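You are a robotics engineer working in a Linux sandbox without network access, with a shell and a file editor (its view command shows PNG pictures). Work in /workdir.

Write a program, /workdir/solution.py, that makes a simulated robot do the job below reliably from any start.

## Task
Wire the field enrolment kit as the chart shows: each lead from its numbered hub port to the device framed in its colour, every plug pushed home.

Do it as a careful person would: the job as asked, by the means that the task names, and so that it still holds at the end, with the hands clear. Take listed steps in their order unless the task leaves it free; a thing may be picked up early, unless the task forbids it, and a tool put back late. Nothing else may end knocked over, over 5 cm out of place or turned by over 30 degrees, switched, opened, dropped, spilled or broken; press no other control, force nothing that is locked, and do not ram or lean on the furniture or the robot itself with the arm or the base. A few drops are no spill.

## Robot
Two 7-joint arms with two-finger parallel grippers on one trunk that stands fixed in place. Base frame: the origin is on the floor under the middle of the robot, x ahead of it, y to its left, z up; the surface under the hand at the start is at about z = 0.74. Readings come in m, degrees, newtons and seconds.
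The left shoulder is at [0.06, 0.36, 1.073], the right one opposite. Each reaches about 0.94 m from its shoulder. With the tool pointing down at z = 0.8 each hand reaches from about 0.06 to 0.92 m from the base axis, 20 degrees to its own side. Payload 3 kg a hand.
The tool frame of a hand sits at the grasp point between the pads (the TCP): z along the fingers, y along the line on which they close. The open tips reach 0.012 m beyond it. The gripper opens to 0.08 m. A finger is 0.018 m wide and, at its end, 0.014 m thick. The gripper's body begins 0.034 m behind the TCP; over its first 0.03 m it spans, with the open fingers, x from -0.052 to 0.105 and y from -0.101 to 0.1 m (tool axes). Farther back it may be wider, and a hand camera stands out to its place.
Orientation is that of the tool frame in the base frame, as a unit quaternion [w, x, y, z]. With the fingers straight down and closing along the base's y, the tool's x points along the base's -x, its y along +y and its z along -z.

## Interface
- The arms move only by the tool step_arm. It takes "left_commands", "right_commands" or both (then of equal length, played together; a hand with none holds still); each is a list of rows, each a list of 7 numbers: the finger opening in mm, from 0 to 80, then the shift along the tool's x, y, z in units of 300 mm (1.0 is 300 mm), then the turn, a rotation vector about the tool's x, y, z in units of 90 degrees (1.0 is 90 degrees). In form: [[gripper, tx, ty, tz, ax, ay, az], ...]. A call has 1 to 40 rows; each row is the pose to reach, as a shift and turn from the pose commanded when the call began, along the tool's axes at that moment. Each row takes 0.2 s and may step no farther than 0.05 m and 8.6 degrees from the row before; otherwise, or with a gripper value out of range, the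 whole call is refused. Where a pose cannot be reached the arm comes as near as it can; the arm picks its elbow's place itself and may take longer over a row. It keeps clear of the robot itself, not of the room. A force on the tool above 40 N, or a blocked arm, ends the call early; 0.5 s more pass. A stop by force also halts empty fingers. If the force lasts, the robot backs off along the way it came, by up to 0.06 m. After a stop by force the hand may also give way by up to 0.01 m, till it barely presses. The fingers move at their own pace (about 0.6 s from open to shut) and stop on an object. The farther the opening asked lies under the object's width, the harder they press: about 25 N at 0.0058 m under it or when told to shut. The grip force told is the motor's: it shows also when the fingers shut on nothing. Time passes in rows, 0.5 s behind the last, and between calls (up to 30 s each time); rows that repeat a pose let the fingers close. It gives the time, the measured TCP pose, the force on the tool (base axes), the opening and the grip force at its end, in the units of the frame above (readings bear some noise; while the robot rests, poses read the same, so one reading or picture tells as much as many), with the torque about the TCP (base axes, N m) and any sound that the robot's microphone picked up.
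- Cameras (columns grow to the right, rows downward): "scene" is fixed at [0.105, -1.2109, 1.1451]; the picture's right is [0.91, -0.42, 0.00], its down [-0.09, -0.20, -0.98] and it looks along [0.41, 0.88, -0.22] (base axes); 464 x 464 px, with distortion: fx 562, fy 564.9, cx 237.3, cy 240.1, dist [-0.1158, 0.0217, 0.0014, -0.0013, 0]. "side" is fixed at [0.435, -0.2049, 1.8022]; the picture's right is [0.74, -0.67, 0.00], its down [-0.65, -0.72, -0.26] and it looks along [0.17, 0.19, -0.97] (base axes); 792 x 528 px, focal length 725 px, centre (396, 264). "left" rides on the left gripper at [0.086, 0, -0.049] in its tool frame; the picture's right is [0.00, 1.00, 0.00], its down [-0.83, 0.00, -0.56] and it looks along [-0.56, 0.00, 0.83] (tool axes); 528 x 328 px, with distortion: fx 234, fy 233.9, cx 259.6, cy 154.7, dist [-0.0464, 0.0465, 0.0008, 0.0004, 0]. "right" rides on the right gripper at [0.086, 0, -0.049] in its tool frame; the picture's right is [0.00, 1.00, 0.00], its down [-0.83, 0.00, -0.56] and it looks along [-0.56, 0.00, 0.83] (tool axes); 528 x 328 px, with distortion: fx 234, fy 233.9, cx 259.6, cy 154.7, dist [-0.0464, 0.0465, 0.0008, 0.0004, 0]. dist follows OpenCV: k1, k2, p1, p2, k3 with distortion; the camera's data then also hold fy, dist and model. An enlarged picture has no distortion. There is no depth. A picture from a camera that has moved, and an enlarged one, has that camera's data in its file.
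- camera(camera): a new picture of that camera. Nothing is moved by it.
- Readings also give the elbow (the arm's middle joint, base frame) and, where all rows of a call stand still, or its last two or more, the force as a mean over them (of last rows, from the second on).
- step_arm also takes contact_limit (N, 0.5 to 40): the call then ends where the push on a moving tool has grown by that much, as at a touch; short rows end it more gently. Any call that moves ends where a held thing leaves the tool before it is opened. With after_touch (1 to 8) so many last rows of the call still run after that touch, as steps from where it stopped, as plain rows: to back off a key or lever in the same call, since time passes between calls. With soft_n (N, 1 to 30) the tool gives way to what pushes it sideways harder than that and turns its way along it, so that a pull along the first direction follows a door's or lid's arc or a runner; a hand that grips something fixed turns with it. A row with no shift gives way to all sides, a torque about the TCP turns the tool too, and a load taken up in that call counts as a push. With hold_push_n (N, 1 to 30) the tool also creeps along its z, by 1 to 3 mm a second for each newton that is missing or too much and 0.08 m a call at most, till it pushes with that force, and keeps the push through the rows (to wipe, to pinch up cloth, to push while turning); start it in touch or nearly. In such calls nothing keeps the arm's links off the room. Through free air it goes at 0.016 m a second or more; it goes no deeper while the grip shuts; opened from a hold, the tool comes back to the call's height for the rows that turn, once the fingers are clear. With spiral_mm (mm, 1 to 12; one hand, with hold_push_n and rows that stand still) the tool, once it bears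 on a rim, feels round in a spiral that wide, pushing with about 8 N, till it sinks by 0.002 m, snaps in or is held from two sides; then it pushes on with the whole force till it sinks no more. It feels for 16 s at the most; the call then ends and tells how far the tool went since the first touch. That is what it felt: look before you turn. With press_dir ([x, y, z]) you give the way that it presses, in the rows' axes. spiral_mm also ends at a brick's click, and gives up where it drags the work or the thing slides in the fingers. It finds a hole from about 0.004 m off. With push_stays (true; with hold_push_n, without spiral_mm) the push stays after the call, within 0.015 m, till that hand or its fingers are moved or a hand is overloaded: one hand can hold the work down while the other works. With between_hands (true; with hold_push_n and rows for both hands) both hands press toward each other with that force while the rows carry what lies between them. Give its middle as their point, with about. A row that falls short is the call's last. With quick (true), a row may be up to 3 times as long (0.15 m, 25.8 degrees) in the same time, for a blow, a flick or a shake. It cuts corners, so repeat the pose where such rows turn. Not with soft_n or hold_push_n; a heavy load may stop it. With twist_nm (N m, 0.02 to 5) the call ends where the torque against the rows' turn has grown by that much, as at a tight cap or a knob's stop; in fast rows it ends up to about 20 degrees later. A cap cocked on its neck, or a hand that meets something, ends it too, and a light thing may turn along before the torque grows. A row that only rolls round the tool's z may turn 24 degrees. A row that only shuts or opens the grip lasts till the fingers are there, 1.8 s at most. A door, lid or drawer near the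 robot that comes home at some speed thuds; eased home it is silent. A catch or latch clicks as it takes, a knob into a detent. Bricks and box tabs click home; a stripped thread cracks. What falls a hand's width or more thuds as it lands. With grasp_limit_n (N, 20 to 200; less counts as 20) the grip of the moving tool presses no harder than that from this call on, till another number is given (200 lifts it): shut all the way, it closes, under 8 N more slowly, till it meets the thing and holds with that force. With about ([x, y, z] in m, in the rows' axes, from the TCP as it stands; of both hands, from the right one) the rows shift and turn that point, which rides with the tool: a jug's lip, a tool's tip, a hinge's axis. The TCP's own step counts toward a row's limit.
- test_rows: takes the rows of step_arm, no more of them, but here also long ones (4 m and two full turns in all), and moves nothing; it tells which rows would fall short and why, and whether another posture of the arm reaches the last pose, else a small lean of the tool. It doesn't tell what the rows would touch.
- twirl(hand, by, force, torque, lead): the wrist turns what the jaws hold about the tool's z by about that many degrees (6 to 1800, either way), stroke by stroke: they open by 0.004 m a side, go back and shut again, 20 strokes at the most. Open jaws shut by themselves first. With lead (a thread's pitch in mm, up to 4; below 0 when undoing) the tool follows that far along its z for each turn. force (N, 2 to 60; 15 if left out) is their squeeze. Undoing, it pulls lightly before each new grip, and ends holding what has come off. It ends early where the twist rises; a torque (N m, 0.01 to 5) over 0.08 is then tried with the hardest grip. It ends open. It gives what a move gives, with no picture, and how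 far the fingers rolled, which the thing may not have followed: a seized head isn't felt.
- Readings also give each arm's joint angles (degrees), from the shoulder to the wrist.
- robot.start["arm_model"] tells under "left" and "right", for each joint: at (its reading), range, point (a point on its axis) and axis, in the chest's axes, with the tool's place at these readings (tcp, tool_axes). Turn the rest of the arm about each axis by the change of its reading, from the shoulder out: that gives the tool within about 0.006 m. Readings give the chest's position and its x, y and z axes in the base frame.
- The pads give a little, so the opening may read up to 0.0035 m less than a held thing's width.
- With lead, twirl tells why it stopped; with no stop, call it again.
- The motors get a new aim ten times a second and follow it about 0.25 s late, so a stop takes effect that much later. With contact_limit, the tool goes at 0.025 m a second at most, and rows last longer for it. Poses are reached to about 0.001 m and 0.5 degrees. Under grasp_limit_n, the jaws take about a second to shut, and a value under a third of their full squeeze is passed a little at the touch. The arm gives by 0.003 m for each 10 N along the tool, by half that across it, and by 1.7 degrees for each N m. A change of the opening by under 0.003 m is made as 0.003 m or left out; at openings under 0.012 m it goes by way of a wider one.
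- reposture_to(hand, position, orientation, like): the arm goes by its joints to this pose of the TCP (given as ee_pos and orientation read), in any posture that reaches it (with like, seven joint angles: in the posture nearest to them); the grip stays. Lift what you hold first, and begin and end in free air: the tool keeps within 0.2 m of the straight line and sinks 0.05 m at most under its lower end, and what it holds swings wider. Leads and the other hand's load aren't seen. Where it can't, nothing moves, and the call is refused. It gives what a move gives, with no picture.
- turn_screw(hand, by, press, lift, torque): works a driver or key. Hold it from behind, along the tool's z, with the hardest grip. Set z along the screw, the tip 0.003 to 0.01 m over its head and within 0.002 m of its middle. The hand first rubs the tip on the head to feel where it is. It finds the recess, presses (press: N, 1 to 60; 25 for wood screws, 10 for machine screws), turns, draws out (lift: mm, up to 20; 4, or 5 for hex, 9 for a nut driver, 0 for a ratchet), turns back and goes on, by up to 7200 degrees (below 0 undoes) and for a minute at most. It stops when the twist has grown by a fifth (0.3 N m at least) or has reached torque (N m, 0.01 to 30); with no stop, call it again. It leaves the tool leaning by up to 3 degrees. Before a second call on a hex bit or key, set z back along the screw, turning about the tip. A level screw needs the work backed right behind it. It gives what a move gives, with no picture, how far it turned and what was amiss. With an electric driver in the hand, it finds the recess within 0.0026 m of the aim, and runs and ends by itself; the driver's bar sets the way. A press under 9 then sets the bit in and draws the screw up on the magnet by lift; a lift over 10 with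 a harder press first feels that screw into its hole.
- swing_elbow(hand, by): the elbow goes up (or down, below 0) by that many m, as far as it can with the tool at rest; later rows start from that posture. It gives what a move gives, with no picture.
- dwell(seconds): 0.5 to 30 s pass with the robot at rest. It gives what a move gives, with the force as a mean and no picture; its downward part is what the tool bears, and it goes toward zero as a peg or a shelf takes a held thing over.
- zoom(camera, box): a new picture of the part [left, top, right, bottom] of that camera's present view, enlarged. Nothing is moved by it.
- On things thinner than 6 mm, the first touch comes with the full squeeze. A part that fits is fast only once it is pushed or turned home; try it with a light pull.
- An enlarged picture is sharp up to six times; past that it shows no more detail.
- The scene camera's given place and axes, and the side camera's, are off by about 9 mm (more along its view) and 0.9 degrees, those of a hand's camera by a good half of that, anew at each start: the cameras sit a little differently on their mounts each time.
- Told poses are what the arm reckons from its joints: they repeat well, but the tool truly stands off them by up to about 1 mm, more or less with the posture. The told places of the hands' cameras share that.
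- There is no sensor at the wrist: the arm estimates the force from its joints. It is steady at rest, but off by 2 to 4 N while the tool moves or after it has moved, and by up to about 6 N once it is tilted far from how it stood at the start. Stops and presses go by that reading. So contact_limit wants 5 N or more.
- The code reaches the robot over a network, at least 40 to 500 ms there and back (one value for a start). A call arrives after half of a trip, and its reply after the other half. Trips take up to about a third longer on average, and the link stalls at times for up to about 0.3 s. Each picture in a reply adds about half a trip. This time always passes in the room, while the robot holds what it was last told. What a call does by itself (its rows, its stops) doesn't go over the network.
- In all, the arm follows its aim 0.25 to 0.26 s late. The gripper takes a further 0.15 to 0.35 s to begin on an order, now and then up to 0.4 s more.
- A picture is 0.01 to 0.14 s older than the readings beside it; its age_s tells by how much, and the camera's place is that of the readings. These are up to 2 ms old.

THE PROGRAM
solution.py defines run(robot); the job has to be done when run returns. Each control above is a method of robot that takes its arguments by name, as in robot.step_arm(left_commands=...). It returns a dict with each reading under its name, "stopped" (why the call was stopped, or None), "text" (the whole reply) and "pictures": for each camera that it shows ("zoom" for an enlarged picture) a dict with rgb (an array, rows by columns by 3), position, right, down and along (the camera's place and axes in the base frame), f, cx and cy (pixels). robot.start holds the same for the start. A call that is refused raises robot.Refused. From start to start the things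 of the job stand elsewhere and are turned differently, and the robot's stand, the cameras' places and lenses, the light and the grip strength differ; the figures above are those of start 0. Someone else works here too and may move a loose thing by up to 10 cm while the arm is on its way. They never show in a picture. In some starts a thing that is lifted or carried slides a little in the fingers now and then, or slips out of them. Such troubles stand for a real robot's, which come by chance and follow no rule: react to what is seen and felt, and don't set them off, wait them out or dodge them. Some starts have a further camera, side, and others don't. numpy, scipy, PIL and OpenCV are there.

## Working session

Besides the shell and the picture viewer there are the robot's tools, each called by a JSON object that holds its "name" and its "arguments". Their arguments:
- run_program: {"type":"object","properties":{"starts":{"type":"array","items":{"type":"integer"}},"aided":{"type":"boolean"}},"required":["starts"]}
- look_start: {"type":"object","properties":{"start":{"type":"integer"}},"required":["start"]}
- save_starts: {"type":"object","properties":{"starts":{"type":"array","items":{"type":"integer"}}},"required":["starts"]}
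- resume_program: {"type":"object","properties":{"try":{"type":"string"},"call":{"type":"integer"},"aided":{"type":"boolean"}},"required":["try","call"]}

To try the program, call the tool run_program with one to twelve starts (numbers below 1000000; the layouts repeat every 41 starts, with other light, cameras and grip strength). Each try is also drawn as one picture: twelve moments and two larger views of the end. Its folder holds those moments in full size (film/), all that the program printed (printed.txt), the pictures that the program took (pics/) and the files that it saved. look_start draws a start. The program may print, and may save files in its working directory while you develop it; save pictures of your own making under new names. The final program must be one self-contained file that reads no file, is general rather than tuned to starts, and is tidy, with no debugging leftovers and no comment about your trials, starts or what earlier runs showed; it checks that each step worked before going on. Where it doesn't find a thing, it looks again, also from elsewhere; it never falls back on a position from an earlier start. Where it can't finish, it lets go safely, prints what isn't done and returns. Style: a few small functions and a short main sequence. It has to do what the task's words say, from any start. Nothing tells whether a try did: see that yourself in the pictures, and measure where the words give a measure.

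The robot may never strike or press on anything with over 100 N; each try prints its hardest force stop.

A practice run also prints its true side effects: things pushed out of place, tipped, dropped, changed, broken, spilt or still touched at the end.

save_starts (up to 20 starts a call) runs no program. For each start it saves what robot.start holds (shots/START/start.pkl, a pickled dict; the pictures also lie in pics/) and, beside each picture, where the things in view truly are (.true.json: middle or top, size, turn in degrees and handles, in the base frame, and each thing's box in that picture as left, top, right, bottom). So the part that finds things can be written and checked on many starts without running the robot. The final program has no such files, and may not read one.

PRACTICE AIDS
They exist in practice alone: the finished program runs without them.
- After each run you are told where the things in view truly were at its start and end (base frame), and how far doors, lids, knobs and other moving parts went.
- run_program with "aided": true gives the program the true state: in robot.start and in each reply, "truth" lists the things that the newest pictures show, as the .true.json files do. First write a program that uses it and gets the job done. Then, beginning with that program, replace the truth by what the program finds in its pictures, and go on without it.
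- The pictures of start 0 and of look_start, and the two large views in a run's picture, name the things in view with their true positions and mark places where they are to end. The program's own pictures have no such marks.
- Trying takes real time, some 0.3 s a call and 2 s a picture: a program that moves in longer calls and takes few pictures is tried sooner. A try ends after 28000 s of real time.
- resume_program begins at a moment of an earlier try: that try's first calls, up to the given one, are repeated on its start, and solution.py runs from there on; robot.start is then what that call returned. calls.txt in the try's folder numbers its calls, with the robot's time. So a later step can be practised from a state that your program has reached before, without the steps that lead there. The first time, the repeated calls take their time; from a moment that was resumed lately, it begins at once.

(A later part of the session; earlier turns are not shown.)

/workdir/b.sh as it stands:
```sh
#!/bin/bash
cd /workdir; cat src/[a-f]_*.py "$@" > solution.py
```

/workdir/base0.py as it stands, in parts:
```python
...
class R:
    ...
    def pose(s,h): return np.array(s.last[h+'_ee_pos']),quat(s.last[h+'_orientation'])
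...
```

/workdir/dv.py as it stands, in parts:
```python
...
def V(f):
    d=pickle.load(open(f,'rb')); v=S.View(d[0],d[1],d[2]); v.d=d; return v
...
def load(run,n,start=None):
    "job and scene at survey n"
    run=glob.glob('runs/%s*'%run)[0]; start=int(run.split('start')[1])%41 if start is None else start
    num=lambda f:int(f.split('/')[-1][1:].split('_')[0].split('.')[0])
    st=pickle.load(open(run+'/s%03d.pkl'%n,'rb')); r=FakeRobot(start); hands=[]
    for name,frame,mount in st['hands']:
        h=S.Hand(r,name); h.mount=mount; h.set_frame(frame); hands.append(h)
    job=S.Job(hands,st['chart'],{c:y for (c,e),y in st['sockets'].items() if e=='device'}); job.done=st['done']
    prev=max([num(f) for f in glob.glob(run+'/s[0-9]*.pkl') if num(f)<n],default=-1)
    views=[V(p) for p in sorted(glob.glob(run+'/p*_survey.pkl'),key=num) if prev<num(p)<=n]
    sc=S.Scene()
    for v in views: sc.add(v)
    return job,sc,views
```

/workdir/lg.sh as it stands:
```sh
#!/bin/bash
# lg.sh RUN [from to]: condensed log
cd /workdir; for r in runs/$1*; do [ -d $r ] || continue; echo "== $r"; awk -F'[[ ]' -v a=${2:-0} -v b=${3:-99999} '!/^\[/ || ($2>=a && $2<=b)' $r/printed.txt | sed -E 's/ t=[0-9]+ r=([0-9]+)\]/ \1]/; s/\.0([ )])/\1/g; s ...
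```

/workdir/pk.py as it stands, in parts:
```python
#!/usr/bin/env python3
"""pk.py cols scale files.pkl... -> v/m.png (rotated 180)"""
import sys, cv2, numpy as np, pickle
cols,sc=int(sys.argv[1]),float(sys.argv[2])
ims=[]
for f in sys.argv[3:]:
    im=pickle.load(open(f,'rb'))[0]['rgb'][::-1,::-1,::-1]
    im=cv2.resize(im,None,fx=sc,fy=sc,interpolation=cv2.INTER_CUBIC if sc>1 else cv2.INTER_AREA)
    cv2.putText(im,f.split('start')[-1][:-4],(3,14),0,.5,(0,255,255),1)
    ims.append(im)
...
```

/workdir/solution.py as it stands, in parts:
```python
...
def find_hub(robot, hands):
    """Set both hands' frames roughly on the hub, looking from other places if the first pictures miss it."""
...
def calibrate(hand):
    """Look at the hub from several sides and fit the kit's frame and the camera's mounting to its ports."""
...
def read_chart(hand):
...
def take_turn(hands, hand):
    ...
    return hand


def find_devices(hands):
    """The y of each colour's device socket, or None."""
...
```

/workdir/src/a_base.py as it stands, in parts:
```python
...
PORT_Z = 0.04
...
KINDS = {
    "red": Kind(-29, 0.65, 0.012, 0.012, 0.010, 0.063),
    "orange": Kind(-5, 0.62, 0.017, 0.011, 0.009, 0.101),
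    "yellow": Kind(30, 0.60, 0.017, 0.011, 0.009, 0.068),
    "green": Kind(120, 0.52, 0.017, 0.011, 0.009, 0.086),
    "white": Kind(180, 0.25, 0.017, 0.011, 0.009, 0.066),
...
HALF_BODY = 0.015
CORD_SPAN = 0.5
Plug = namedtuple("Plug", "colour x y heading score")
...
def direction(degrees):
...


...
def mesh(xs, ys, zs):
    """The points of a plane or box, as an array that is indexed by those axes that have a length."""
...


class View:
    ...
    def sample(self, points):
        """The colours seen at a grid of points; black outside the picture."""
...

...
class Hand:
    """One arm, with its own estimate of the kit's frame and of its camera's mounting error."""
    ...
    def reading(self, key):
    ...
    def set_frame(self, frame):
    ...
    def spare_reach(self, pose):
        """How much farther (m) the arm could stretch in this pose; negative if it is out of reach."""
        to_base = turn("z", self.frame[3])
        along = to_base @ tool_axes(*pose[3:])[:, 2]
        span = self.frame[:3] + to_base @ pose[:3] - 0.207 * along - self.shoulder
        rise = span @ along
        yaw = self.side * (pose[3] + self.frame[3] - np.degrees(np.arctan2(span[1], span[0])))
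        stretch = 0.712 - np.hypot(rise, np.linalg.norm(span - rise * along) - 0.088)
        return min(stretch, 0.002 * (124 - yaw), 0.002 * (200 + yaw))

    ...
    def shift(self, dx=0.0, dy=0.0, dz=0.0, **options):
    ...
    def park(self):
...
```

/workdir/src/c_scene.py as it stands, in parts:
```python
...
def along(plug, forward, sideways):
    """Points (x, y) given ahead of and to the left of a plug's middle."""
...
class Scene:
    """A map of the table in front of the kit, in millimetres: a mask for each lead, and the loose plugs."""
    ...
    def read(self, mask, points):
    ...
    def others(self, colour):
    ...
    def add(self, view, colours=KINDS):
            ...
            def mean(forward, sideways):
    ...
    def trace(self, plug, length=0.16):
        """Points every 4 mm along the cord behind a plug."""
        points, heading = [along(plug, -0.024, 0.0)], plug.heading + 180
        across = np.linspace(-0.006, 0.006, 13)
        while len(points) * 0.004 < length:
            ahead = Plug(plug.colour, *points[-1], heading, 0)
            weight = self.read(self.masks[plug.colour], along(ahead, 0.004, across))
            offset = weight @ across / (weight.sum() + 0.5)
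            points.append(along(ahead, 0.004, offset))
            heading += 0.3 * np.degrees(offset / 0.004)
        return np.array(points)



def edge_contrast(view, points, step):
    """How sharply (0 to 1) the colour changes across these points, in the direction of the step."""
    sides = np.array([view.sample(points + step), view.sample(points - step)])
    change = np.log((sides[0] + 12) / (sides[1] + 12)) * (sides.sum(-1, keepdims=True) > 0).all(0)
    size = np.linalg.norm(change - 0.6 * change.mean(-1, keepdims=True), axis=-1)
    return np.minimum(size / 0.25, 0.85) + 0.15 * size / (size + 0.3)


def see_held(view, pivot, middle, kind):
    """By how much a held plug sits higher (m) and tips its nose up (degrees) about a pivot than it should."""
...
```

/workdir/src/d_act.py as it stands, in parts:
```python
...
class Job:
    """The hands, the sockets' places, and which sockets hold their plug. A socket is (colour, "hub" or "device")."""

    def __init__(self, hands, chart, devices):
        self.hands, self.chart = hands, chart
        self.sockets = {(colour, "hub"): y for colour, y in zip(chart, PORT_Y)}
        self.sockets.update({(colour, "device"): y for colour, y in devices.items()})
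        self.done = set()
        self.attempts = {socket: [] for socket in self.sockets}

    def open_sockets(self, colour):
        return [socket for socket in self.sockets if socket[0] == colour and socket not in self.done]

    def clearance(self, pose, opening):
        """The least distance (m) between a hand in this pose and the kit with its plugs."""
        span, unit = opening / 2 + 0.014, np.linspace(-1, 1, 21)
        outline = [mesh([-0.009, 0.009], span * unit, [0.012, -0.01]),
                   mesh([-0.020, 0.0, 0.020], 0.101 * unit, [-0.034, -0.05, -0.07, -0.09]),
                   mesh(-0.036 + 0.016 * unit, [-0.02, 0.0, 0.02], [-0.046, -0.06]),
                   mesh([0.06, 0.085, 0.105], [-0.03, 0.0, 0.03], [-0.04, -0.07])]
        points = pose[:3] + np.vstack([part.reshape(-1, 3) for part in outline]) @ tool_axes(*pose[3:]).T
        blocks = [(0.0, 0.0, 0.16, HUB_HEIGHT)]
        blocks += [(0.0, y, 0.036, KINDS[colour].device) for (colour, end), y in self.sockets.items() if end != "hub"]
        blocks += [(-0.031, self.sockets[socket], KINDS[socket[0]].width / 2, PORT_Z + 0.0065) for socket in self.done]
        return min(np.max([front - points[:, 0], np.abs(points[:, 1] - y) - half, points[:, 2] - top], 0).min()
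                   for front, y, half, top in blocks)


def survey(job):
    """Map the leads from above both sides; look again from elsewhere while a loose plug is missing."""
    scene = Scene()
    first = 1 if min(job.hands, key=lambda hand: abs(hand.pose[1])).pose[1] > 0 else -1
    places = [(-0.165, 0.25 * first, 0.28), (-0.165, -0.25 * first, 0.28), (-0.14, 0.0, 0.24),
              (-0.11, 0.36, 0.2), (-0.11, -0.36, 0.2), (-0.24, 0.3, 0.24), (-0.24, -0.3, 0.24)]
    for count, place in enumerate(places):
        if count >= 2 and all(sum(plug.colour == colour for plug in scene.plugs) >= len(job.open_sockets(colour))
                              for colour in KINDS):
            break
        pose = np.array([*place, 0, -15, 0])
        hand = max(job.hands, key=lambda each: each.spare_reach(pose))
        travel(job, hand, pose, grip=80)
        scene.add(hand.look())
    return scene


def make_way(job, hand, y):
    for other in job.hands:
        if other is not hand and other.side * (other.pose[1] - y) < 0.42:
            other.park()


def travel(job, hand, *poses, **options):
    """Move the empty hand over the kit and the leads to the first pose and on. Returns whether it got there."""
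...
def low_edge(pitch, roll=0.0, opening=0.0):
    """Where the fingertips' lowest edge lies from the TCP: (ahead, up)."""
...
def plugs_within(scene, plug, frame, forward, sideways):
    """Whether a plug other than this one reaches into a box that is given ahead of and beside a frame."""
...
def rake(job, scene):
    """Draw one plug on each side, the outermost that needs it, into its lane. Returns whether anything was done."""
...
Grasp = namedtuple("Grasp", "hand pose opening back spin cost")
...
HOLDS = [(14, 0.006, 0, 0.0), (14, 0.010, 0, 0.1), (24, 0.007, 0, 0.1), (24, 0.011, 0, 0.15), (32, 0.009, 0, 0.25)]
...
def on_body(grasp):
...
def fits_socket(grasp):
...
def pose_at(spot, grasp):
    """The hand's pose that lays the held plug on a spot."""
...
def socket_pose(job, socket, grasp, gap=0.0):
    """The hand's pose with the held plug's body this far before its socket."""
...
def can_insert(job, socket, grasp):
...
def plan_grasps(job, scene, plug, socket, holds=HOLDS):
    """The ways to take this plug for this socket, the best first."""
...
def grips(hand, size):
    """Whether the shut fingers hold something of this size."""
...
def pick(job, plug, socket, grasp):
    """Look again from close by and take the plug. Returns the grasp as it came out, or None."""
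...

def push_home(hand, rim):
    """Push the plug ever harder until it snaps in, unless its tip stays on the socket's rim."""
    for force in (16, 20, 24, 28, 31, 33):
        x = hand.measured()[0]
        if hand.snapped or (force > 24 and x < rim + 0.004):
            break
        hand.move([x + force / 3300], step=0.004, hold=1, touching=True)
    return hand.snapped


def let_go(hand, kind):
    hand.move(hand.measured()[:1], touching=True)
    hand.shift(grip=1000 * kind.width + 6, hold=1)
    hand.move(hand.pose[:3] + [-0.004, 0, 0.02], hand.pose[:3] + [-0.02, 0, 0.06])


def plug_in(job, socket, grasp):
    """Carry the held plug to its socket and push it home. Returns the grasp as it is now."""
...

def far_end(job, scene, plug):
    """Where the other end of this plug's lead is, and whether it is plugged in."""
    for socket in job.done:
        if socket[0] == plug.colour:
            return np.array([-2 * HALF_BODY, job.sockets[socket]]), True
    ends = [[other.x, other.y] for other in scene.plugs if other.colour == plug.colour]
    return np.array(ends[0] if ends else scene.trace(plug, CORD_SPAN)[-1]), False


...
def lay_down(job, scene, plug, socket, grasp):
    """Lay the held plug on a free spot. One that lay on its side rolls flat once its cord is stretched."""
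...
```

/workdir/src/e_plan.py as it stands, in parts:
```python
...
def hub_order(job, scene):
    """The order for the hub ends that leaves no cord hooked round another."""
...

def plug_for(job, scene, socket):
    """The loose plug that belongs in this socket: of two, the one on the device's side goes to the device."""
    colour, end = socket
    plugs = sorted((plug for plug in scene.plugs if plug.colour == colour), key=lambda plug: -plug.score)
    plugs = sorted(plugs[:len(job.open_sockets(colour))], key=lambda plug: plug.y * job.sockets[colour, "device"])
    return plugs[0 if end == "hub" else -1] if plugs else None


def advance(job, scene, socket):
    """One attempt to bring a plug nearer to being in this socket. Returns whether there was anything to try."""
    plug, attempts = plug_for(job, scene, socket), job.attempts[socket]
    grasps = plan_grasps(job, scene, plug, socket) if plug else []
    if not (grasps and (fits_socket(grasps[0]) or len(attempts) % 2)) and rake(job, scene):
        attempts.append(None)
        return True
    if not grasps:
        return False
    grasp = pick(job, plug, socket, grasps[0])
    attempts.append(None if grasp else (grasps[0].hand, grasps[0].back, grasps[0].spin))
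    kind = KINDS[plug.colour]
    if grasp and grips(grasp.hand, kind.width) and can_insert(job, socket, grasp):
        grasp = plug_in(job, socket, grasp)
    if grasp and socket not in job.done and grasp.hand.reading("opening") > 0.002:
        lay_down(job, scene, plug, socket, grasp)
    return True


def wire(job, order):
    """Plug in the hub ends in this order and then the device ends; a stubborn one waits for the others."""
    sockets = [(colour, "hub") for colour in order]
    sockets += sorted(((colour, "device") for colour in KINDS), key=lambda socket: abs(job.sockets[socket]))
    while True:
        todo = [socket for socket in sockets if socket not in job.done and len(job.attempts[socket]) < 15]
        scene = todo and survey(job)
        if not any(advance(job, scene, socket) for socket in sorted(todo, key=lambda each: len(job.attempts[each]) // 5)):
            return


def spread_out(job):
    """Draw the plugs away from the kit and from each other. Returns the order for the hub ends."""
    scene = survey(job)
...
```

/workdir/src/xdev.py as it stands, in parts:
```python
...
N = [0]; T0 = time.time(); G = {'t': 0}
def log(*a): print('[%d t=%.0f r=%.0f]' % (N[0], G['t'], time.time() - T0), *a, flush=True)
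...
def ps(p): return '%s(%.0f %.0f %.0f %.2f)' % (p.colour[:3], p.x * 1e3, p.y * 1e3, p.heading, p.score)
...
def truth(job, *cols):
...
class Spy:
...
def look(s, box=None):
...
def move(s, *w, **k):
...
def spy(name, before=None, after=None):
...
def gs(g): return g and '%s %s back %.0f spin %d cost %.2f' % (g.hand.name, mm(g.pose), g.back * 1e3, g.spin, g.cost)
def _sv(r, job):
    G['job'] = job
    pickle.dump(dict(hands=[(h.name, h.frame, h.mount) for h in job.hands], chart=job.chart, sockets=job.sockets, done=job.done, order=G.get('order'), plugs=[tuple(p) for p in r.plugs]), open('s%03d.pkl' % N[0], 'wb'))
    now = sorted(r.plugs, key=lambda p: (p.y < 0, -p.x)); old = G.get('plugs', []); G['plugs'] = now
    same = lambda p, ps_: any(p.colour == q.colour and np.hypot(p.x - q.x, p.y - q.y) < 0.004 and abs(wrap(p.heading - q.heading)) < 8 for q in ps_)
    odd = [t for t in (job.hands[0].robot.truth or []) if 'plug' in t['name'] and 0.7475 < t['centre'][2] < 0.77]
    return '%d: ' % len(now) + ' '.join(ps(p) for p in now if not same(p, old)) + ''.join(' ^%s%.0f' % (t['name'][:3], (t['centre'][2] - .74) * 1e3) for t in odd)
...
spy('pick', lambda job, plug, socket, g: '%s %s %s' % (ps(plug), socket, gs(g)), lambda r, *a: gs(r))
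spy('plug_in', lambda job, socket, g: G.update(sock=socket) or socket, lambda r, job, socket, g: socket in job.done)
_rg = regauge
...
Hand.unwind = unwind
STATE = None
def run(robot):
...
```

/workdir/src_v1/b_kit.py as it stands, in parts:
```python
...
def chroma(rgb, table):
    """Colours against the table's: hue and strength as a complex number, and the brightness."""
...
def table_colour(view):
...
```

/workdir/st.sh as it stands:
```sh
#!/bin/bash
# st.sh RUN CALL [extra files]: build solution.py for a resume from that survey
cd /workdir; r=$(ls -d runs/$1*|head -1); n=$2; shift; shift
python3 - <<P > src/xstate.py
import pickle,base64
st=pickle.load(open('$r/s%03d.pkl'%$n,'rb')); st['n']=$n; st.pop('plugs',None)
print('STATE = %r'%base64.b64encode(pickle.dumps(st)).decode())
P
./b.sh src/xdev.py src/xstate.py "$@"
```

View /workdir/v/m.png

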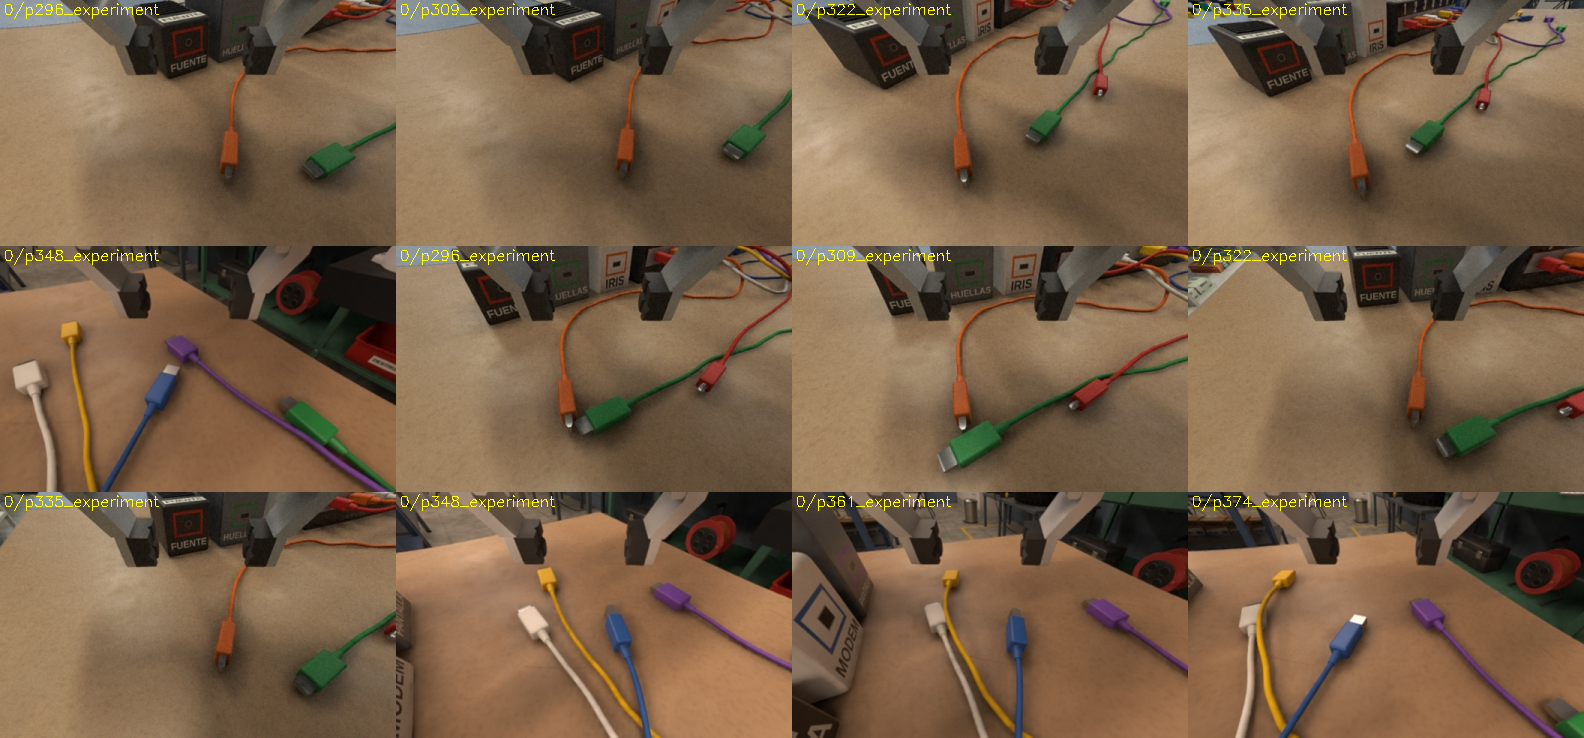

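```bash
cd /workdir && cat > src/exp3.py <<'E'

def tip_over(job, hand, kind, way, run, rise):
    aside = way * np.append(direction(hand.pose[3] + 90), 0.0)
    hand.shift(grip=46, hold=2)
    start = hand.pose[:3] + aside * (0.021 - kind.height / 2) + [0, 0, 0.002]
    for f in (0.2, 0.4, 0.6, 0.8, 1.0):
        hand.move(start, step=0.004) if f == 0.2 else None
        hand.move(start + f * (run * aside + [0, 0, rise]), step=0.004)
        hand.look([170, 165, 362, 314]); truth(job, 'orange')
    hand.shift(dz=0.05)


def experiment(job):
    job.done.discard(('green', 'hub'))
    socket = ('orange', 'device'); kind = KINDS['orange']
    for k, (way, run, rise) in enumerate([(1, .02, .018), (0, 0, 0), (1, .032, .017), (-1, .032, .017), (1, .016, .018), (-1, .016, .018)]):
        scene = survey(job); truth(job, 'orange')
        plug = plug_for(job, scene, socket)
        grasps = plan_grasps(job, scene, plug, socket, [h for h in HOLDS if 0 < h[1] < 0.015])
        grasps = [g for g in grasps if g.pose[5] == 0 and g.pose[3] > -170] or grasps
        g = pick(job, plug, socket, grasps[0])
        if not g: continue
        log('opening', g.hand.reading('opening'), way, run, rise)
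        if grips(g.hand, kind.width):
            if can_insert(job, socket, g):
                plug_in(job, socket, g); g.hand.look(); truth(job, 'orange'); break
            lay_down(job, scene, plug, socket, g); continue
        if way == 0:
            lay_down(job, scene, plug, socket, g); continue
        tip_over(job, g.hand, kind, way, run, rise)
E
./st.sh 014 283 src/exp3.py && python3 -c "import solution"
```

```text
(no output)
```

{"name": "resume_program", "arguments": {"try": "014_start0", "call": 283, "aided": true}}

```text
start 0: the program ran to its end; ended at 671 s after 107 calls; force stops 0; side effects: none; picture: runs/019_start0/film.png
truly, at the start (base frame, m): red lead middle [0.596, -0.178, 0.743]; red plug middle [0.572, 0.092, 0.746], turned 15.0 degrees; red plug middle [0.607, -0.451, 0.746], turned -178.0 degrees; green lead middle [0.574, -0.031, 0.743]; green plug middle [0.613, 0.239, 0.745], turned -6.0 degrees; green plug middle [0.531, -0.299, 0.745], turned 178.0 degrees; orange lead middle [0.753, -0.018, 0.743]; orange plug middle [0.759, 0.254, 0.745], turned -2.0 degrees; orange plug middle [0.742, -0.291, 0.748], turned 175.0 degrees; yellow lead middle [0.693, -0.207, 0.743]; yellow plug middle [0.64, 0.058, 0.745], turned 9.0 degrees; yellow plug middle [0.738, -0.471, 0.745], turned 175.0 degrees; white lead middle [0.743, -0.09, 0.743]; white plug middle [0.735, 0.182, 0.745], turned 2.0 degrees; white plug middle [0.752, -0.363, 0.745], turned -179.0 degrees; blue lead middle [0.694, -0.1, 0.744]
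truly, at the end (base frame, m): red lead middle [0.647, -0.042, 0.76]; red plug middle [0.576, 0.135, 0.746], turned 20.0 degrees; red plug middle [0.77, 0.014, 0.78], turned -90.0 degrees; green lead middle [0.572, -0.03, 0.743]; green plug middle [0.613, 0.239, 0.745], turned -7.0 degrees; green plug middle [0.542, -0.3, 0.745], turned -180.0 degrees; orange lead middle [0.681, 0.072, 0.763]; orange plug middle [0.769, 0.097, 0.78], turned -90.0 degrees; orange plug middle [0.769, -0.026, 0.78], turned -86.0 degrees; yellow lead middle [0.659, -0.267, 0.75]; yellow plug middle [0.768, -0.138, 0.78], turned -91.0 degrees; yellow plug middle [0.657, -0.521, 0.745], turned 175.0 degrees; white lead middle [0.668, -0.173, 0.752]; white plug middle [0.769, -0.062, 0.78], turned -91.0 degrees; white plug middle [0.693, -0.422, 0.746], turned -171.0 degrees; blue lead middle [0.697, -0.237, 0.751]
40.4) y3 t89
[345 t=607 r=161] pick ora(-256 481 115 0.95) ('orange', 'device') left (-251.8 472.3 14.8 115.0 14.0 -0.0) back 10 spin 0 cost 0.10
[349 t=615 r=170]      l to (-254.3 478.7 16.6 117.0 14.0 -4.0) at (-253.8 479.1 16.3 116.8 14.2 -4.0) F [-1.  0.  2.] op 21.8 
[350 t=616 r=172]      l to (-254.1 478.8 16.5) at (-253.9 479.2 16.3 116.8 14.2 -4.0) F [-1.  0.  2.] op 10.6 
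[350 t=616 r=172] pick -> left (-253.9 479.2 16.3 116.8 14.2 -4.0) back 6 spin 0 cost 0.04
[350 t=616 r=172] opening 0.0106 -1 0.032 0.017
[354 t=620 r=179] TRUTH ora(-249.1 482.3 9.4) y118 t90; ora(-15.2 75.3 40.4) y3 t89
[356 t=621 r=183] TRUTH ora(-244.1 485.3 10.4) y116 t90; ora(-15.2 75.3 40.4) y3 t89
[358 t=622 r=187] TRUTH ora(-236.1 488.3 9.4) y113 t90; ora(-15.2 74.3 40.4) y4 t89
[360 t=623 r=190] TRUTH ora(-232.1 490.3 5.4) y111 t90; ora(-15.2 74.3 40.4) y4 t89
[362 t=624 r=191] TRUTH ora(-232.1 490.3 5.4) y111 t90; ora(-15.2 74.3 40.4) y4 t89
[373 t=647 r=212] survey -> 10: ora(-234 490 110 0.99) yel(-15 -40 -8 0.61) pur(-54 -81 -25 0.61)
[373 t=647 r=212] TRUTH ora(-232.1 490.3 5.4) y111 t90; ora(-15.2 74.3 40.4) y4 t89
[373 t=647 r=212] pick ora(-234 490 110 0.99) ('orange', 'device') left (-230.2 480.9 14.8 110.0 14.0 -0.0) back 10 spin 0 cost 0.09
[377 t=655 r=219]      l to (-230.6 485.4 16.6 110.0 14.0 -4.0) at (-230.5 485.3 16.9 109.9 13.9 -4.2) F [1. 1. 1.] op 22.1 
[378 t=656 r=222]      l to (-230.6 485.3 16.7) at (-230.3 485.4 16.7 109.9 13.8 -4.1) F [1. 1. 1.] op 16.3 
[378 t=656 r=222] pick -> left (-230.3 485.4 16.7 109.9 13.8 -4.1) back 6 spin 0 cost 0.03
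[378 t=656 r=222] opening 0.0163 1 0.016 0.018
[378 t=656 r=222] plug_in ('orange', 'device')
[380 t=661 r=247] see_held -> lift 0.3 tilt 0
[382 t=664 r=255]      l to (-21.0 197.4 51.0 0.0 13.8 0.0) at (-26.7 197.3 51.1 -0.0 13.8 0.0) F [-1.  1. -2.] op 16.3 STOP
[383 t=666 r=257]      l to (-21.8) at (-26.5 197.3 51.3 -0.0 13.4 0.0) F [-17.   4.   2.] op 16.3 
[384 t=666 r=259]      l to (-20.4) at (-26.4 197.4 51.4 0.1 13.3 -0.0) F [-21.   4.   3.] op 16.3 
[385 t=667 r=261]      l to (-19.1) at (-25.9 197.4 51.2 0.1 13.1 0.1) F [-26.   7.   4.] op 16.3 
[386 t=668 r=263]       > heard: snap
[386 t=668 r=263]      l to (-17.4) at (-19.9 197.2 50.7 0.0 13.6 0.1) F [-12.   4.   1.] op 16.2 
[387 t=669 r=264]      l to (-19.9) at (-19.9 197.3 50.6 -0.1 13.8 0.0) F [-2.  2. -1.] op 16.2 
[389 t=671 r=266] plug_in -> True
[390 t=671 r=267] TRUTH ora(-15.2 197.3 40.4) y0 t91; ora(-15.2 74.3 40.4) y4 t90
```

```bash
cd /workdir && W=170 ./lg.sh 019 | grep -E 'TRUTH|opening|pick ->|plug_in' | sed 's/; ora(-15.*//' ; python3 pk.py 5 0.55 runs/019_start0/p*_tip_over.pkl
```

```text
[287 6] TRUTH ora(-136.2 379.3 8.4) y119 t90
[292 14] pick -> left (-129.8 375.4 13.9 -32.8 8.3 0.1) back 3 spin 180 cost 1.20
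[292 14] opening 0.0104 1 0.02 0.018
[296 20] TRUTH ora(-135.2 380.3 8.4) y117 t90
[298 23] TRUTH ora(-133.2 384.3 8.4) y112 t90
[300 26] TRUTH ora(-131.2 388.3 8.4) y109 t90
[302 29] TRUTH ora(-130.2 390.3 9.4) y144 t90
[304 32] TRUTH ora(-130.2 391.3 8.4) y112 t90
[309 39] TRUTH ora(-130.2 391.3 8.4) y112 t90
[314 48] pick -> left (-124.8 387 14 -38.2 8.1 -0.1) back 3 spin 180 cost 1.20
[314 48] opening 0.0104 0 0 0
[323 125] TRUTH ora(-241.1 486.3 8.4) y113 t90
[328 135] pick -> left (-239.8 486.2 16.8 113.1 14.2 -4.2) back 6 spin 0 cost 0.04
[328 135] opening 0.0106 1 0.032 0.017
[332 141] TRUTH ora(-243.1 486.3 9.4) y129 t90
[334 145] TRUTH ora(-249.1 483.3 8.4) y114 t90
[336 149] TRUTH ora(-255.1 479.3 8.4) y116 t90
[338 151] TRUTH ora(-255.1 479.3 8.4) y116 t90
[340 153] TRUTH ora(-255.1 479.3 8.4) y116 t90
[345 161] TRUTH ora(-255.1 479.3 8.4) y116 t90
[350 172] pick -> left (-253.9 479.2 16.3 116.8 14.2 -4) back 6 spin 0 cost 0.04
[350 172] opening 0.0106 -1 0.032 0.017
[354 179] TRUTH ora(-249.1 482.3 9.4) y118 t90
[356 183] TRUTH ora(-244.1 485.3 10.4) y116 t90
[358 187] TRUTH ora(-236.1 488.3 9.4) y113 t90
[360 190] TRUTH ora(-232.1 490.3 5.4) y111 t90
[362 191] TRUTH ora(-232.1 490.3 5.4) y111 t90
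[373 212] TRUTH ora(-232.1 490.3 5.4) y111 t90
[378 222] pick -> left (-230.3 485.4 16.7 109.9 13.8 -4.1) back 6 spin 0 cost 0.03
[378 222] opening 0.0163 1 0.016 0.018
[378 222] plug_in ('orange', 'device')
[389 266] plug_in -> True
[390 267] TRUTH ora(-15.2 197.3 40.4) y0 t91
```

View /workdir/v/m.png

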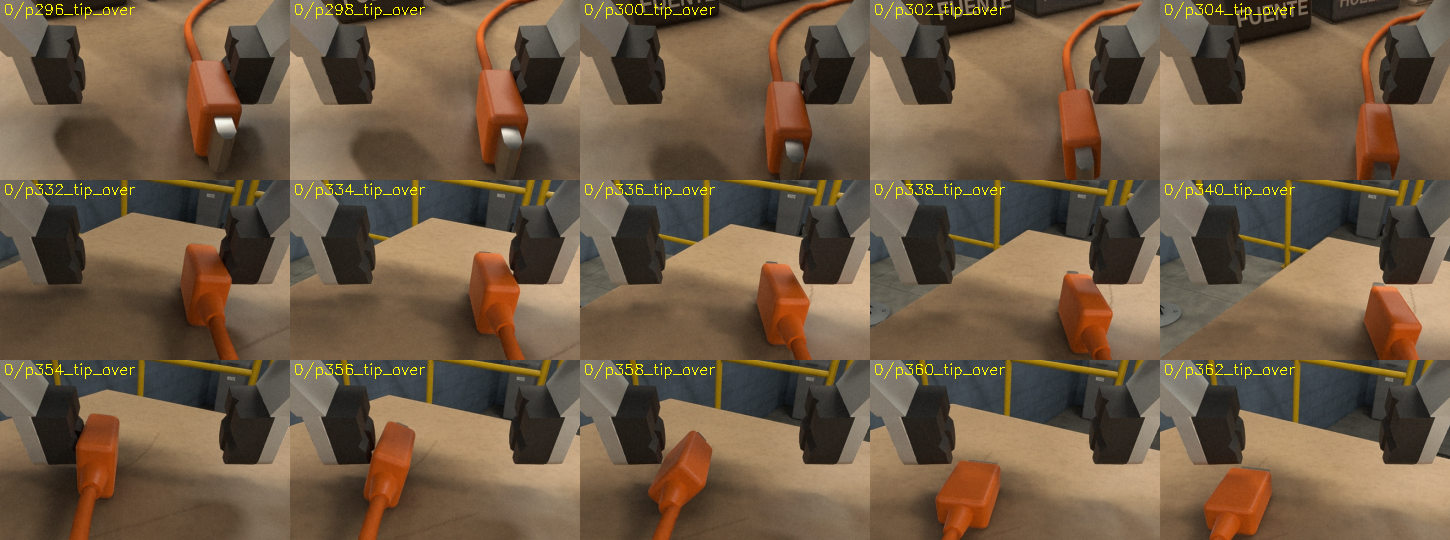

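```bash
cd /workdir && ./b.sh && python3 - <<'E'
from dv import *
import collections
res=collections.defaultdict(list)
for run in ('012','014'):
    rd=glob.glob('runs/%s*'%run)[0]
    for f in sorted(glob.glob(rd+'/s[0-9]*.pkl'))[::2]:
        n=int(f[-7:-4]); 
        st=pickle.load(open(f,'rb'))
        num=lambda f:int(f.split('/')[-1][1:].split('_')[0].split('.')[0])
        vs=[V(p) for p in sorted(glob.glob(rd+'/p*_survey.pkl')) if n-5<num(p)<=n]
        for s,y in st['sockets'].items():
            k=S.KINDS[s[0]]; best=[]
            for v in vs:
                P=S.mesh(np.linspace(-.027,-.019,5),y+np.linspace(-.3,.3,5)*k.width,S.PORT_Z+k.height/2)
                c=v.sample(P); t,l=S.chroma(c,S.table_colour(v))
                known=k.strength*np.exp(1j*np.radians(k.hue))
                best.append((((np.abs(t-known)<0.25)&(l>(0.9 if s[0]=='white' else .3))).mean(),np.median(np.abs(t-known)),np.median(l)))
            res[s,s in st['done']].append(max(best))
for k in sorted(res):
    a=np.array(res[k]); print(k,len(a),'frac %.2f..%.2f'%(a[:,0].min(),a[:,0].max()),'d %.2f..%.2f'%(a[:,1].min(),a[:,1].max()),'l %.2f..%.2f'%(a[:,2].min(),a[:,2].max()))
E
```

```text
(('blue', 'device'), False) 32 frac 0.00..0.00 d 0.50..0.76 l 0.03..0.59
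(('blue', 'device'), True) 6 frac 1.00..1.00 d 0.11..0.13 l 0.83..0.87
(('blue', 'hub'), False) 6 frac 0.20..0.48 d 0.14..0.24 l 0.31..0.33
(('blue', 'hub'), True) 32 frac 1.00..1.00 d 0.04..0.12 l 0.74..0.98
(('green', 'device'), False) 31 frac 0.00..0.00 d 0.50..0.54 l 0.03..0.54
(('green', 'device'), True) 7 frac 1.00..1.00 d 0.08..0.11 l 0.69..0.75
(('green', 'hub'), False) 23 frac 0.00..0.00 d 0.53..0.57 l 0.22..0.34
(('green', 'hub'), True) 15 frac 1.00..1.00 d 0.12..0.15 l 0.68..0.77
(('orange', 'device'), False) 28 frac 0.00..0.00 d 1.06..1.07 l 0.03..0.04
(('orange', 'device'), True) 10 frac 0.92..1.00 d 0.12..0.18 l 0.75..0.89
(('orange', 'hub'), False) 24 frac 0.00..0.00 d 0.56..0.64 l 0.20..0.28
(('orange', 'hub'), True) 14 frac 1.00..1.00 d 0.12..0.17 l 0.81..0.90
(('purple', 'device'), False) 33 frac 0.00..0.00 d 0.35..0.55 l 0.03..0.44
(('purple', 'device'), True) 5 frac 1.00..1.00 d 0.13..0.14 l 0.89..0.92
(('purple', 'hub'), False) 26 frac 0.00..0.00 d 0.63..0.77 l 0.16..0.26
(('purple', 'hub'), True) 12 frac 1.00..1.00 d 0.12..0.17 l 0.95..1.03
(('red', 'device'), False) 26 frac 0.00..0.00 d 1.05..1.06 l 0.03..0.04
(('red', 'device'), True) 12 frac 1.00..1.00 d 0.08..0.10 l 0.79..0.85
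(('red', 'hub'), False) 8 frac 0.00..0.00 d 0.61..0.68 l 0.35..0.45
(('red', 'hub'), True) 30 frac 0.84..1.00 d 0.11..0.20 l 0.61..0.74
(('white', 'device'), False) 31 frac 0.00..0.00 d 0.14..0.29 l 0.38..0.50
(('white', 'device'), True) 7 frac 1.00..1.00 d 0.03..0.03 l 1.76..1.87
(('white', 'hub'), False) 4 frac 0.00..0.00 d 0.31..0.33 l 0.28..0.29
(('white', 'hub'), True) 34 frac 1.00..1.00 d 0.03..0.05 l 1.67..1.83
(('yellow', 'device'), False) 17 frac 0.00..0.00 d 0.93..0.98 l 0.03..0.54
(('yellow', 'device'), True) 21 frac 1.00..1.00 d 0.03..0.11 l 1.07..1.21
(('yellow', 'hub'), False) 7 frac 0.00..0.00 d 0.55..0.59 l 0.25..0.33
(('yellow', 'hub'), True) 31 frac 0.92..1.00 d 0.10..0.17 l 1.03..1.16
```

```bash
cd /workdir && python3 - <<'E'
import re
def sub(f,a,b):
    s=open(f).read(); assert s.count(a)==1,(f,a,s.count(a)); open(f,'w').write(s.replace(a,b))
sub('src/a_base.py','0.002 * (200 + yaw))','0.002 * (160 + yaw))')
sub('src/c_scene.py','''        return np.array(points)



def edge''','''        return np.array(points)


def sees_plug_in(view, colour, y):
    """Whether a plug of this colour stands out from the socket at y."""
    kind = KINDS[colour]
    top = mesh(np.linspace(-0.027, -0.019, 5), y + np.linspace(-0.3, 0.3, 5) * kind.width, PORT_Z + kind.height / 2)
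    tint, light = chroma(view.sample(top), table_colour(view))
    alike = np.abs(tint - kind.strength * np.exp(1j * np.radians(kind.hue))) < 0.33
    return np.mean(alike & (light > (0.9 if colour == "white" else 0.42))) > 0.55


def edge''')
sub('src/d_act.py','''    """The hands, the sockets' places, and which sockets hold their plug. A socket is (colour, "hub" or "device")."""
''','''    """The hands and the sockets' places and states. A socket is (colour, "hub" or "device")."""
''')
sub('src/d_act.py','''        self.done = set()
        self.attempts = {socket: [] for socket in self.sockets}

    def open_sockets(self, colour):
        return [socket for socket in self.sockets if socket[0] == colour and socket not in self.done]
''','''        self.filled, self.pushed_home = set(), set()
        self.attempts = {socket: [] for socket in self.sockets}

    def unfinished(self):
        return [socket for socket in self.sockets if socket not in self.filled & self.pushed_home]

    def loose_ends(self, colour):
        return 2 - sum(socket[0] == colour for socket in self.filled)
''')
sub('src/d_act.py','PORT_Z + 0.0065) for socket in self.done]','PORT_Z + 0.0065) for socket in self.filled]')
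s=open('src/d_act.py').read()
a=s.index('def survey(job):'); b=s.index('def make_way(')
s=s[:a]+'''def survey(job):
    """Map the leads and see which sockets are filled; look again from elsewhere while a plug is missing."""
    scene, job.filled = Scene(), set()
    first = 1 if min(job.hands, key=lambda hand: abs(hand.pose[1])).pose[1] > 0 else -1
    places = [(-0.165, 0.25 * first, 0.28), (-0.165, -0.25 * first, 0.28), (-0.14, 0.0, 0.24),
              (-0.11, 0.36, 0.2), (-0.11, -0.36, 0.2), (-0.24, 0.3, 0.24), (-0.24, -0.3, 0.24)]
    for count, place in enumerate(places):
        sure = [plug.colour for plug in scene.plugs if plug.score > 0.68]
        if count >= 2 and all(sure.count(colour) >= job.loose_ends(colour) for colour in KINDS):
            break
        pose = np.array([*place, 0, -15, 0])
        hand = max(job.hands, key=lambda each: each.spare_reach(pose))
        travel(job, hand, pose, grip=80)
        view = hand.look()
        scene.add(view)
        job.filled |= {socket for socket, y in job.sockets.items()
                       if job.attempts[socket] and sees_plug_in(view, socket[0], y)}
    scene.plugs = [plug for colour in KINDS
                   for plug in [each for each in scene.plugs if each.colour == colour][:job.loose_ends(colour)]]
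    return scene


'''+s[b:]
a=s.index('def far_end(')
s=s[:a]+'''def reseat(job, socket):
    """Take hold of a plug that sits in its socket without having been heard to snap in, and push it home."""
    kind = KINDS[socket[0]]
    job.filled.remove(socket)
    for hand, pitch in itertools.product(job.hands, (14, 24, 32)):
        grasp = Grasp(hand, np.array([0, 0, 0.001 - low_edge(pitch)[1], 0, pitch, 0]), 0, 0.009, 0, 0)
        pose = socket_pose(job, socket, grasp, 0.002)
        if can_insert(job, socket, grasp) and travel(job, hand, pose + [-0.004, 0, 0.03, 0, 0, 0],
                                                     grip=1000 * kind.width + 6):
            hand.move(pose, step=0.004, contact_limit=7)
            hand.shift(grip=0, hold=1, touching=True)
            if grips(hand, kind.width):
                push_home(hand, -np.inf)
                job.pushed_home.add(socket)
            return let_go(hand, kind)


def far_end(job, scene, plug):
    """Where the other end of this plug's lead is, and whether it is plugged in."""
    for socket in job.filled:
        if socket[0] == plug.colour:
            return np.array([-2 * HALF_BODY, job.sockets[socket]]), True
    ends = [[other.x, other.y] for other in scene.plugs if other.colour == plug.colour]
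    return np.array(ends[0] if ends else scene.trace(plug, CORD_SPAN)[-1]), False


def free_spot(job, scene, plug, socket, grasp, stretch):
    """The hand's pose that lays the held plug where it is easy to take again, with its cord stretched if asked."""
    hand, (anchor, plugged), spots = grasp.hand, far_end(job, scene, plug), []
    cords, unit, room = scene.others(plug.colour), np.linspace(-1, 1, 13), 0.05 if stretch else 0.032
    for x, y in itertools.product(np.arange(-0.255, -0.11, 0.015), np.arange(-0.52, 0.53, 0.02)):
        span, outward = np.hypot(x - anchor[0], y - anchor[1]), np.degrees(np.arctan2(y - anchor[1], x - anchor[0]))
        for heading in (outward,) if stretch else (plug.heading, np.clip(plug.heading, -50, 50)):
            spot = Plug(plug.colour, x, y, heading, 0)
            pose, box = pose_at(spot, grasp), along(spot, 0.03 * unit[:, None], 0.8 * room * unit)
            if (span < CORD_SPAN + 0.05 * (not plugged) and np.hypot(x - plug.x, y - plug.y) > 0.03
                    and hand.spare_reach(pose) > 0):
                cost = 0.6 * np.linalg.norm(pose[:2] - hand.pose[:2]) + 0.001 * abs(pose[3] - hand.pose[3])
                spots.append((cost + scene.read(cords, box).mean() + 4 * stretch * max(CORD_SPAN - span, 0), spot))
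    for _, spot in sorted(spots):
        pose = pose_at(spot, grasp)
        if (not plugs_within(scene, plug, spot, (-0.03 - grasp.back, 0.035), (-room, room))
                and job.clearance(pose, grasp.opening) > 0.003 + 0.03 * stretch
                and any(can_insert(job, socket, each) for each in plan_grasps(job, scene, spot, socket, HOLDS[:4]))):
            return pose
    return pose_at(plug, grasp)


def roll_flat(hand, kind):
    """Roll the plug between the fingers off its side with a rising stroke of one pad: one way, else the other."""
    low = np.array([*hand.pose[:2], 0.003 - low_edge(hand.pose[4])[1]])
    for way in (1, -1):
        aside = way * np.append(direction(hand.pose[3] + 90), 0.0)
        start, low = low + (0.021 - kind.height / 2) * aside, low + 0.022 * aside
        hand.shift(grip=46, hold=2)
        hand.move(start, start + 0.03 * aside + [0, 0, 0.016], step=0.004)
        hand.move(hand.pose[:3] + [0, 0, 0.008], low + [0, 0, 0.024], low + [0, 0, 0.012], step=0.015)
        hand.move(low, step=0.004, contact_limit=7)
        hand.shift(grip=0, hold=1, touching=True)
        if not grips(hand, kind.height):
            break


def lay_down(job, scene, plug, socket, grasp):
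    """Lay the held plug on a free spot. One that lay on its side is rolled flat there, with its cord stretched."""
    hand, kind = grasp.hand, KINDS[plug.colour]
    scene.plugs = [other for other in scene.plugs if other != plug]
    grasp = grasp._replace(pose=np.array([*grasp.pose[:3], hand.pose[3], max(grasp.pose[4], -20), 0]))
    on_side = on_body(grasp) and not grips(hand, kind.width)
    pose = free_spot(job, scene, plug, socket, grasp, on_side)
    make_way(job, hand, pose[1])
    hand.move([min(hand.pose[0], -0.08), hand.pose[1], 0.06], [*pose[:2], 0.06, *pose[3:]], step=0.02, contact_limit=12)
    hand.move([*hand.pose[:2], pose[2] + 0.016])
    hand.move([*hand.pose[:2], pose[2]], step=0.004, contact_limit=7)
    if on_side and job.clearance(hand.pose, grasp.opening) > 0.03:
        roll_flat(hand, kind)
    hand.shift(grip=1000 * grasp.opening + 4, hold=3)
    hand.shift(dz=0.06)
'''
open('src/d_act.py','w').write(s)
sub('src/d_act.py','''def push_home(hand, rim):
    """Push the plug ever harder until it snaps in, unless its tip stays on the socket's rim."""
''','''def push_home(hand, rim):
    """Push the plug ever harder until it snaps in, unless its tip stays on the socket's rim."""
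''')
sub('src/d_act.py','''            let_go(hand, kind)
            job.done.add(socket)
''','''            let_go(hand, kind)
            job.pushed_home.add(socket)
''')
sub('src/d_act.py','''    kind = KINDS[socket[0]]
    job.filled.remove(socket)
''','''    kind = KINDS[socket[0]]
    job.filled.remove(socket)
''')
sub('src/d_act.py','''            if grips(hand, kind.width):
                push_home(hand, -np.inf)''','''            if grips(hand, kind.width):
                hand.snapped = False
                push_home(hand, -np.inf)''')
s=open('src/e_plan.py').read()
a=s.index('def plug_for(')
s=s[:a]+'''def plug_for(job, scene, socket):
    """The loose plug that belongs in this socket: of two, the one on the device's side goes to the device."""
    colour, end = socket
    plugs = sorted((plug for plug in scene.plugs if plug.colour == colour),
                   key=lambda plug: plug.y * job.sockets[colour, "device"])
    return plugs[0 if end == "hub" else -1] if plugs else None


def advance(job, scene, socket):
    """One attempt to bring a plug nearer to being home in this socket. Returns whether there was anything to try."""
    plug, attempts = plug_for(job, scene, socket), job.attempts[socket]
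    if socket in job.filled:
        attempts.append(None)
        reseat(job, socket)
        return True
    job.pushed_home.discard(socket)
    grasps = plan_grasps(job, scene, plug, socket) if plug else []
    if not (grasps and (fits_socket(grasps[0]) or len(attempts) % 2)) and rake(job, scene):
        attempts.append(None)
        return True
    if not grasps:
        return False
    grasp = pick(job, plug, socket, grasps[0])
    attempts.append(None if grasp else (grasps[0].hand, grasps[0].back, grasps[0].spin))
    if grasp and grips(grasp.hand, KINDS[plug.colour].width) and can_insert(job, socket, grasp):
        grasp = plug_in(job, socket, grasp)
    if grasp and socket not in job.pushed_home and grasp.hand.reading("opening") > 0.002:
        lay_down(job, scene, plug, socket, grasp)
    return True


def wire(job, order):
    """Plug in the hub ends in this order and then the device ends; a stubborn one waits for the others."""
    sockets = [(colour, "hub") for colour in order]
    sockets += sorted(((colour, "device") for colour in KINDS), key=lambda socket: abs(job.sockets[socket]))
    while True:
        scene = survey(job)
        todo = [socket for socket in sockets if socket in job.unfinished() and len(job.attempts[socket]) < 15]
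        todo.sort(key=lambda socket: len(job.attempts[socket]) // 5)
        if not any(advance(job, scene, socket) for socket in todo):
            return


def spread_out(job):
    """Draw the plugs away from the kit and from each other. Returns the order for the hub ends."""
    scene = survey(job)
    order = hub_order(job, scene)
    for _ in range(14):
        if not rake(job, scene):
            break
        scene = survey(job)
    return order


def prepare(robot, hands):
    """Find the hub, the chart and the devices. Returns the job, or None."""
    if not find_hub(robot, hands):
        return None
    hands = [hand for hand in hands if calibrate(take_turn(hands, hand))]
    chart = hands and read_chart(hands[-1])
    devices = chart and find_devices(hands)
    return Job(hands, chart, devices) if devices else None


def withdraw(hand):
    """Set down whatever the hand still holds and take it clear of the kit."""
    with contextlib.suppress(hand.robot.Refused):
        if hand.grip == 0 and hand.reading("opening") > 0.002:
            hand.move([min(hand.pose[0], -0.1)], [min(hand.pose[0], -0.1), hand.pose[1], 0.02], contact_limit=10)
            hand.shift(grip=30, hold=2)
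        hand.park()


def run(robot):
    hands, job = [Hand(robot, "left"), Hand(robot, "right")], None
    try:
        job = prepare(robot, hands) or prepare(robot, hands)
        if job:
            wire(job, spread_out(job))
    except robot.Refused as refusal:
        print("The robot refused a call:", refusal)
    for hand in hands:
        withdraw(hand)
    if job is None:
        print("Not done: the hub, its chart or the devices could not be made out; no lead is plugged in.")
        return
    for colour, end in job.unfinished():
        print(f"Not done: the {colour} lead is not home in its {end} socket.")
'''
open('src/e_plan.py','w').write(s)
# dev tail
sub('src/xdev.py','done=job.done,','done=job.filled & job.pushed_home,')
sub('src/xdev.py','lambda r, job, socket, g: socket in job.done)','lambda r, job, socket, g: socket in job.pushed_home)')
s=open('src/xdev.py').read()
a=s.index('STATE = None')
s=s[:a]+'''spy('roll_flat', None, lambda r, h, k: h.reading('opening'))
spy('reseat', lambda job, s: s)
STATE = None
MODE = None
_run = run
def run(robot):
    robot = Spy(robot)
    if STATE:
        st = pickle.loads(base64.b64decode(STATE)); N[0] = st['n']
        hands = []
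        for name, frame, mount in st['hands']:
            h = Hand(robot, name); h.mount = mount; h.set_frame(frame); hands.append(h)
        job = Job(hands, st['chart'], {c: y for (c, e), y in st['sockets'].items() if e == 'device'}); job.pushed_home = set(st['done']); job.filled = set(st['done'])
        for s in st['done']: job.attempts[s].append(None)
        G['order'] = st['order']
        if 'experiment' in globals(): return experiment(job)
        order = st['order']
        if st.get('rake') or not order: order = spread_out(job)
        wire(job, order)
        for h in job.hands: withdraw(h)
    elif MODE == 'rake':
        job = prepare(robot, [Hand(robot, "left"), Hand(robot, "right")])
        spread_out(job); sc = survey(job)
        for p in sc.plugs:
            g = plan_grasps(job, sc, p, (p.colour, 'hub'))
            if not g or g[0].cost > 0.6: log('HARD', ps(p), gs(g[0]) if g else None)
        return
    else:
        _run(robot); job = G.get('job')
    log('DONE', job and job.unfinished())
'''
open('src/xdev.py','w').write(s)
sub('dv.py',"job.done=st['done']","job.filled=set(st['done']); job.pushed_home=set(st['done'])")
E
grep -n "\.done\|open_sockets" src/[a-e]_*.py; echo "MODE='rake'" > src/m_rake.py; ./b.sh src/xdev.py src/m_rake.py; python3 -c "import solution"; python3 -m pyflakes solution.py 2>&1 | head; cat tab.py | head -30
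```

```text
python3.13: No module named pyflakes
from lib0 import *
K=pickle.load(open('kit0.pkl','rb'))
for s in range(40):
    T=truth(s); _,x,y,_=K[s]; x=round((x-.035)/.05)*.05+.035; y=round(y/.05)*.05
    out=[]
    for c in ('orange','white','blue','yellow','red','green'):
        if c=='blue':
            bl=[t for t in T if t['name']=='blue lead'][0]
            q=sorted({tuple(q) for q in bl['corners']},key=lambda q:-q[1])
            out.append('b '+' '.join('%3d@%4d    '%((x-a[0])*1000,(a[1]-y)*1000+np.sign(a[1]-y)*22) for a in (q[0],q[-1])))
        else:
            q=sorted([t for t in T if t['name']==c+' plug'],key=lambda t:-t['centre'][1])
            out.append(c[0]+' '+' '.join('%3d@%4d%+3d%s'%((x-t['centre'][0])*1000,(t['centre'][1]-y)*1000,(t['yaw']+90)%180-90,'^' if t['centre'][2]>.7472 else ' ') for t in q))
    print('%2d %.2f %+.2f|'%(s,x,y),'|'.join(out))
```

```bash
cd /workdir && sed -i 's/job = prepare(robot, hands) or prepare(robot, hands)/job = prepare(robot, hands)/' src/e_plan.py && ./b.sh src/xdev.py src/m_rake.py && python3 -c "import solution"
```

```text
(no output)
```

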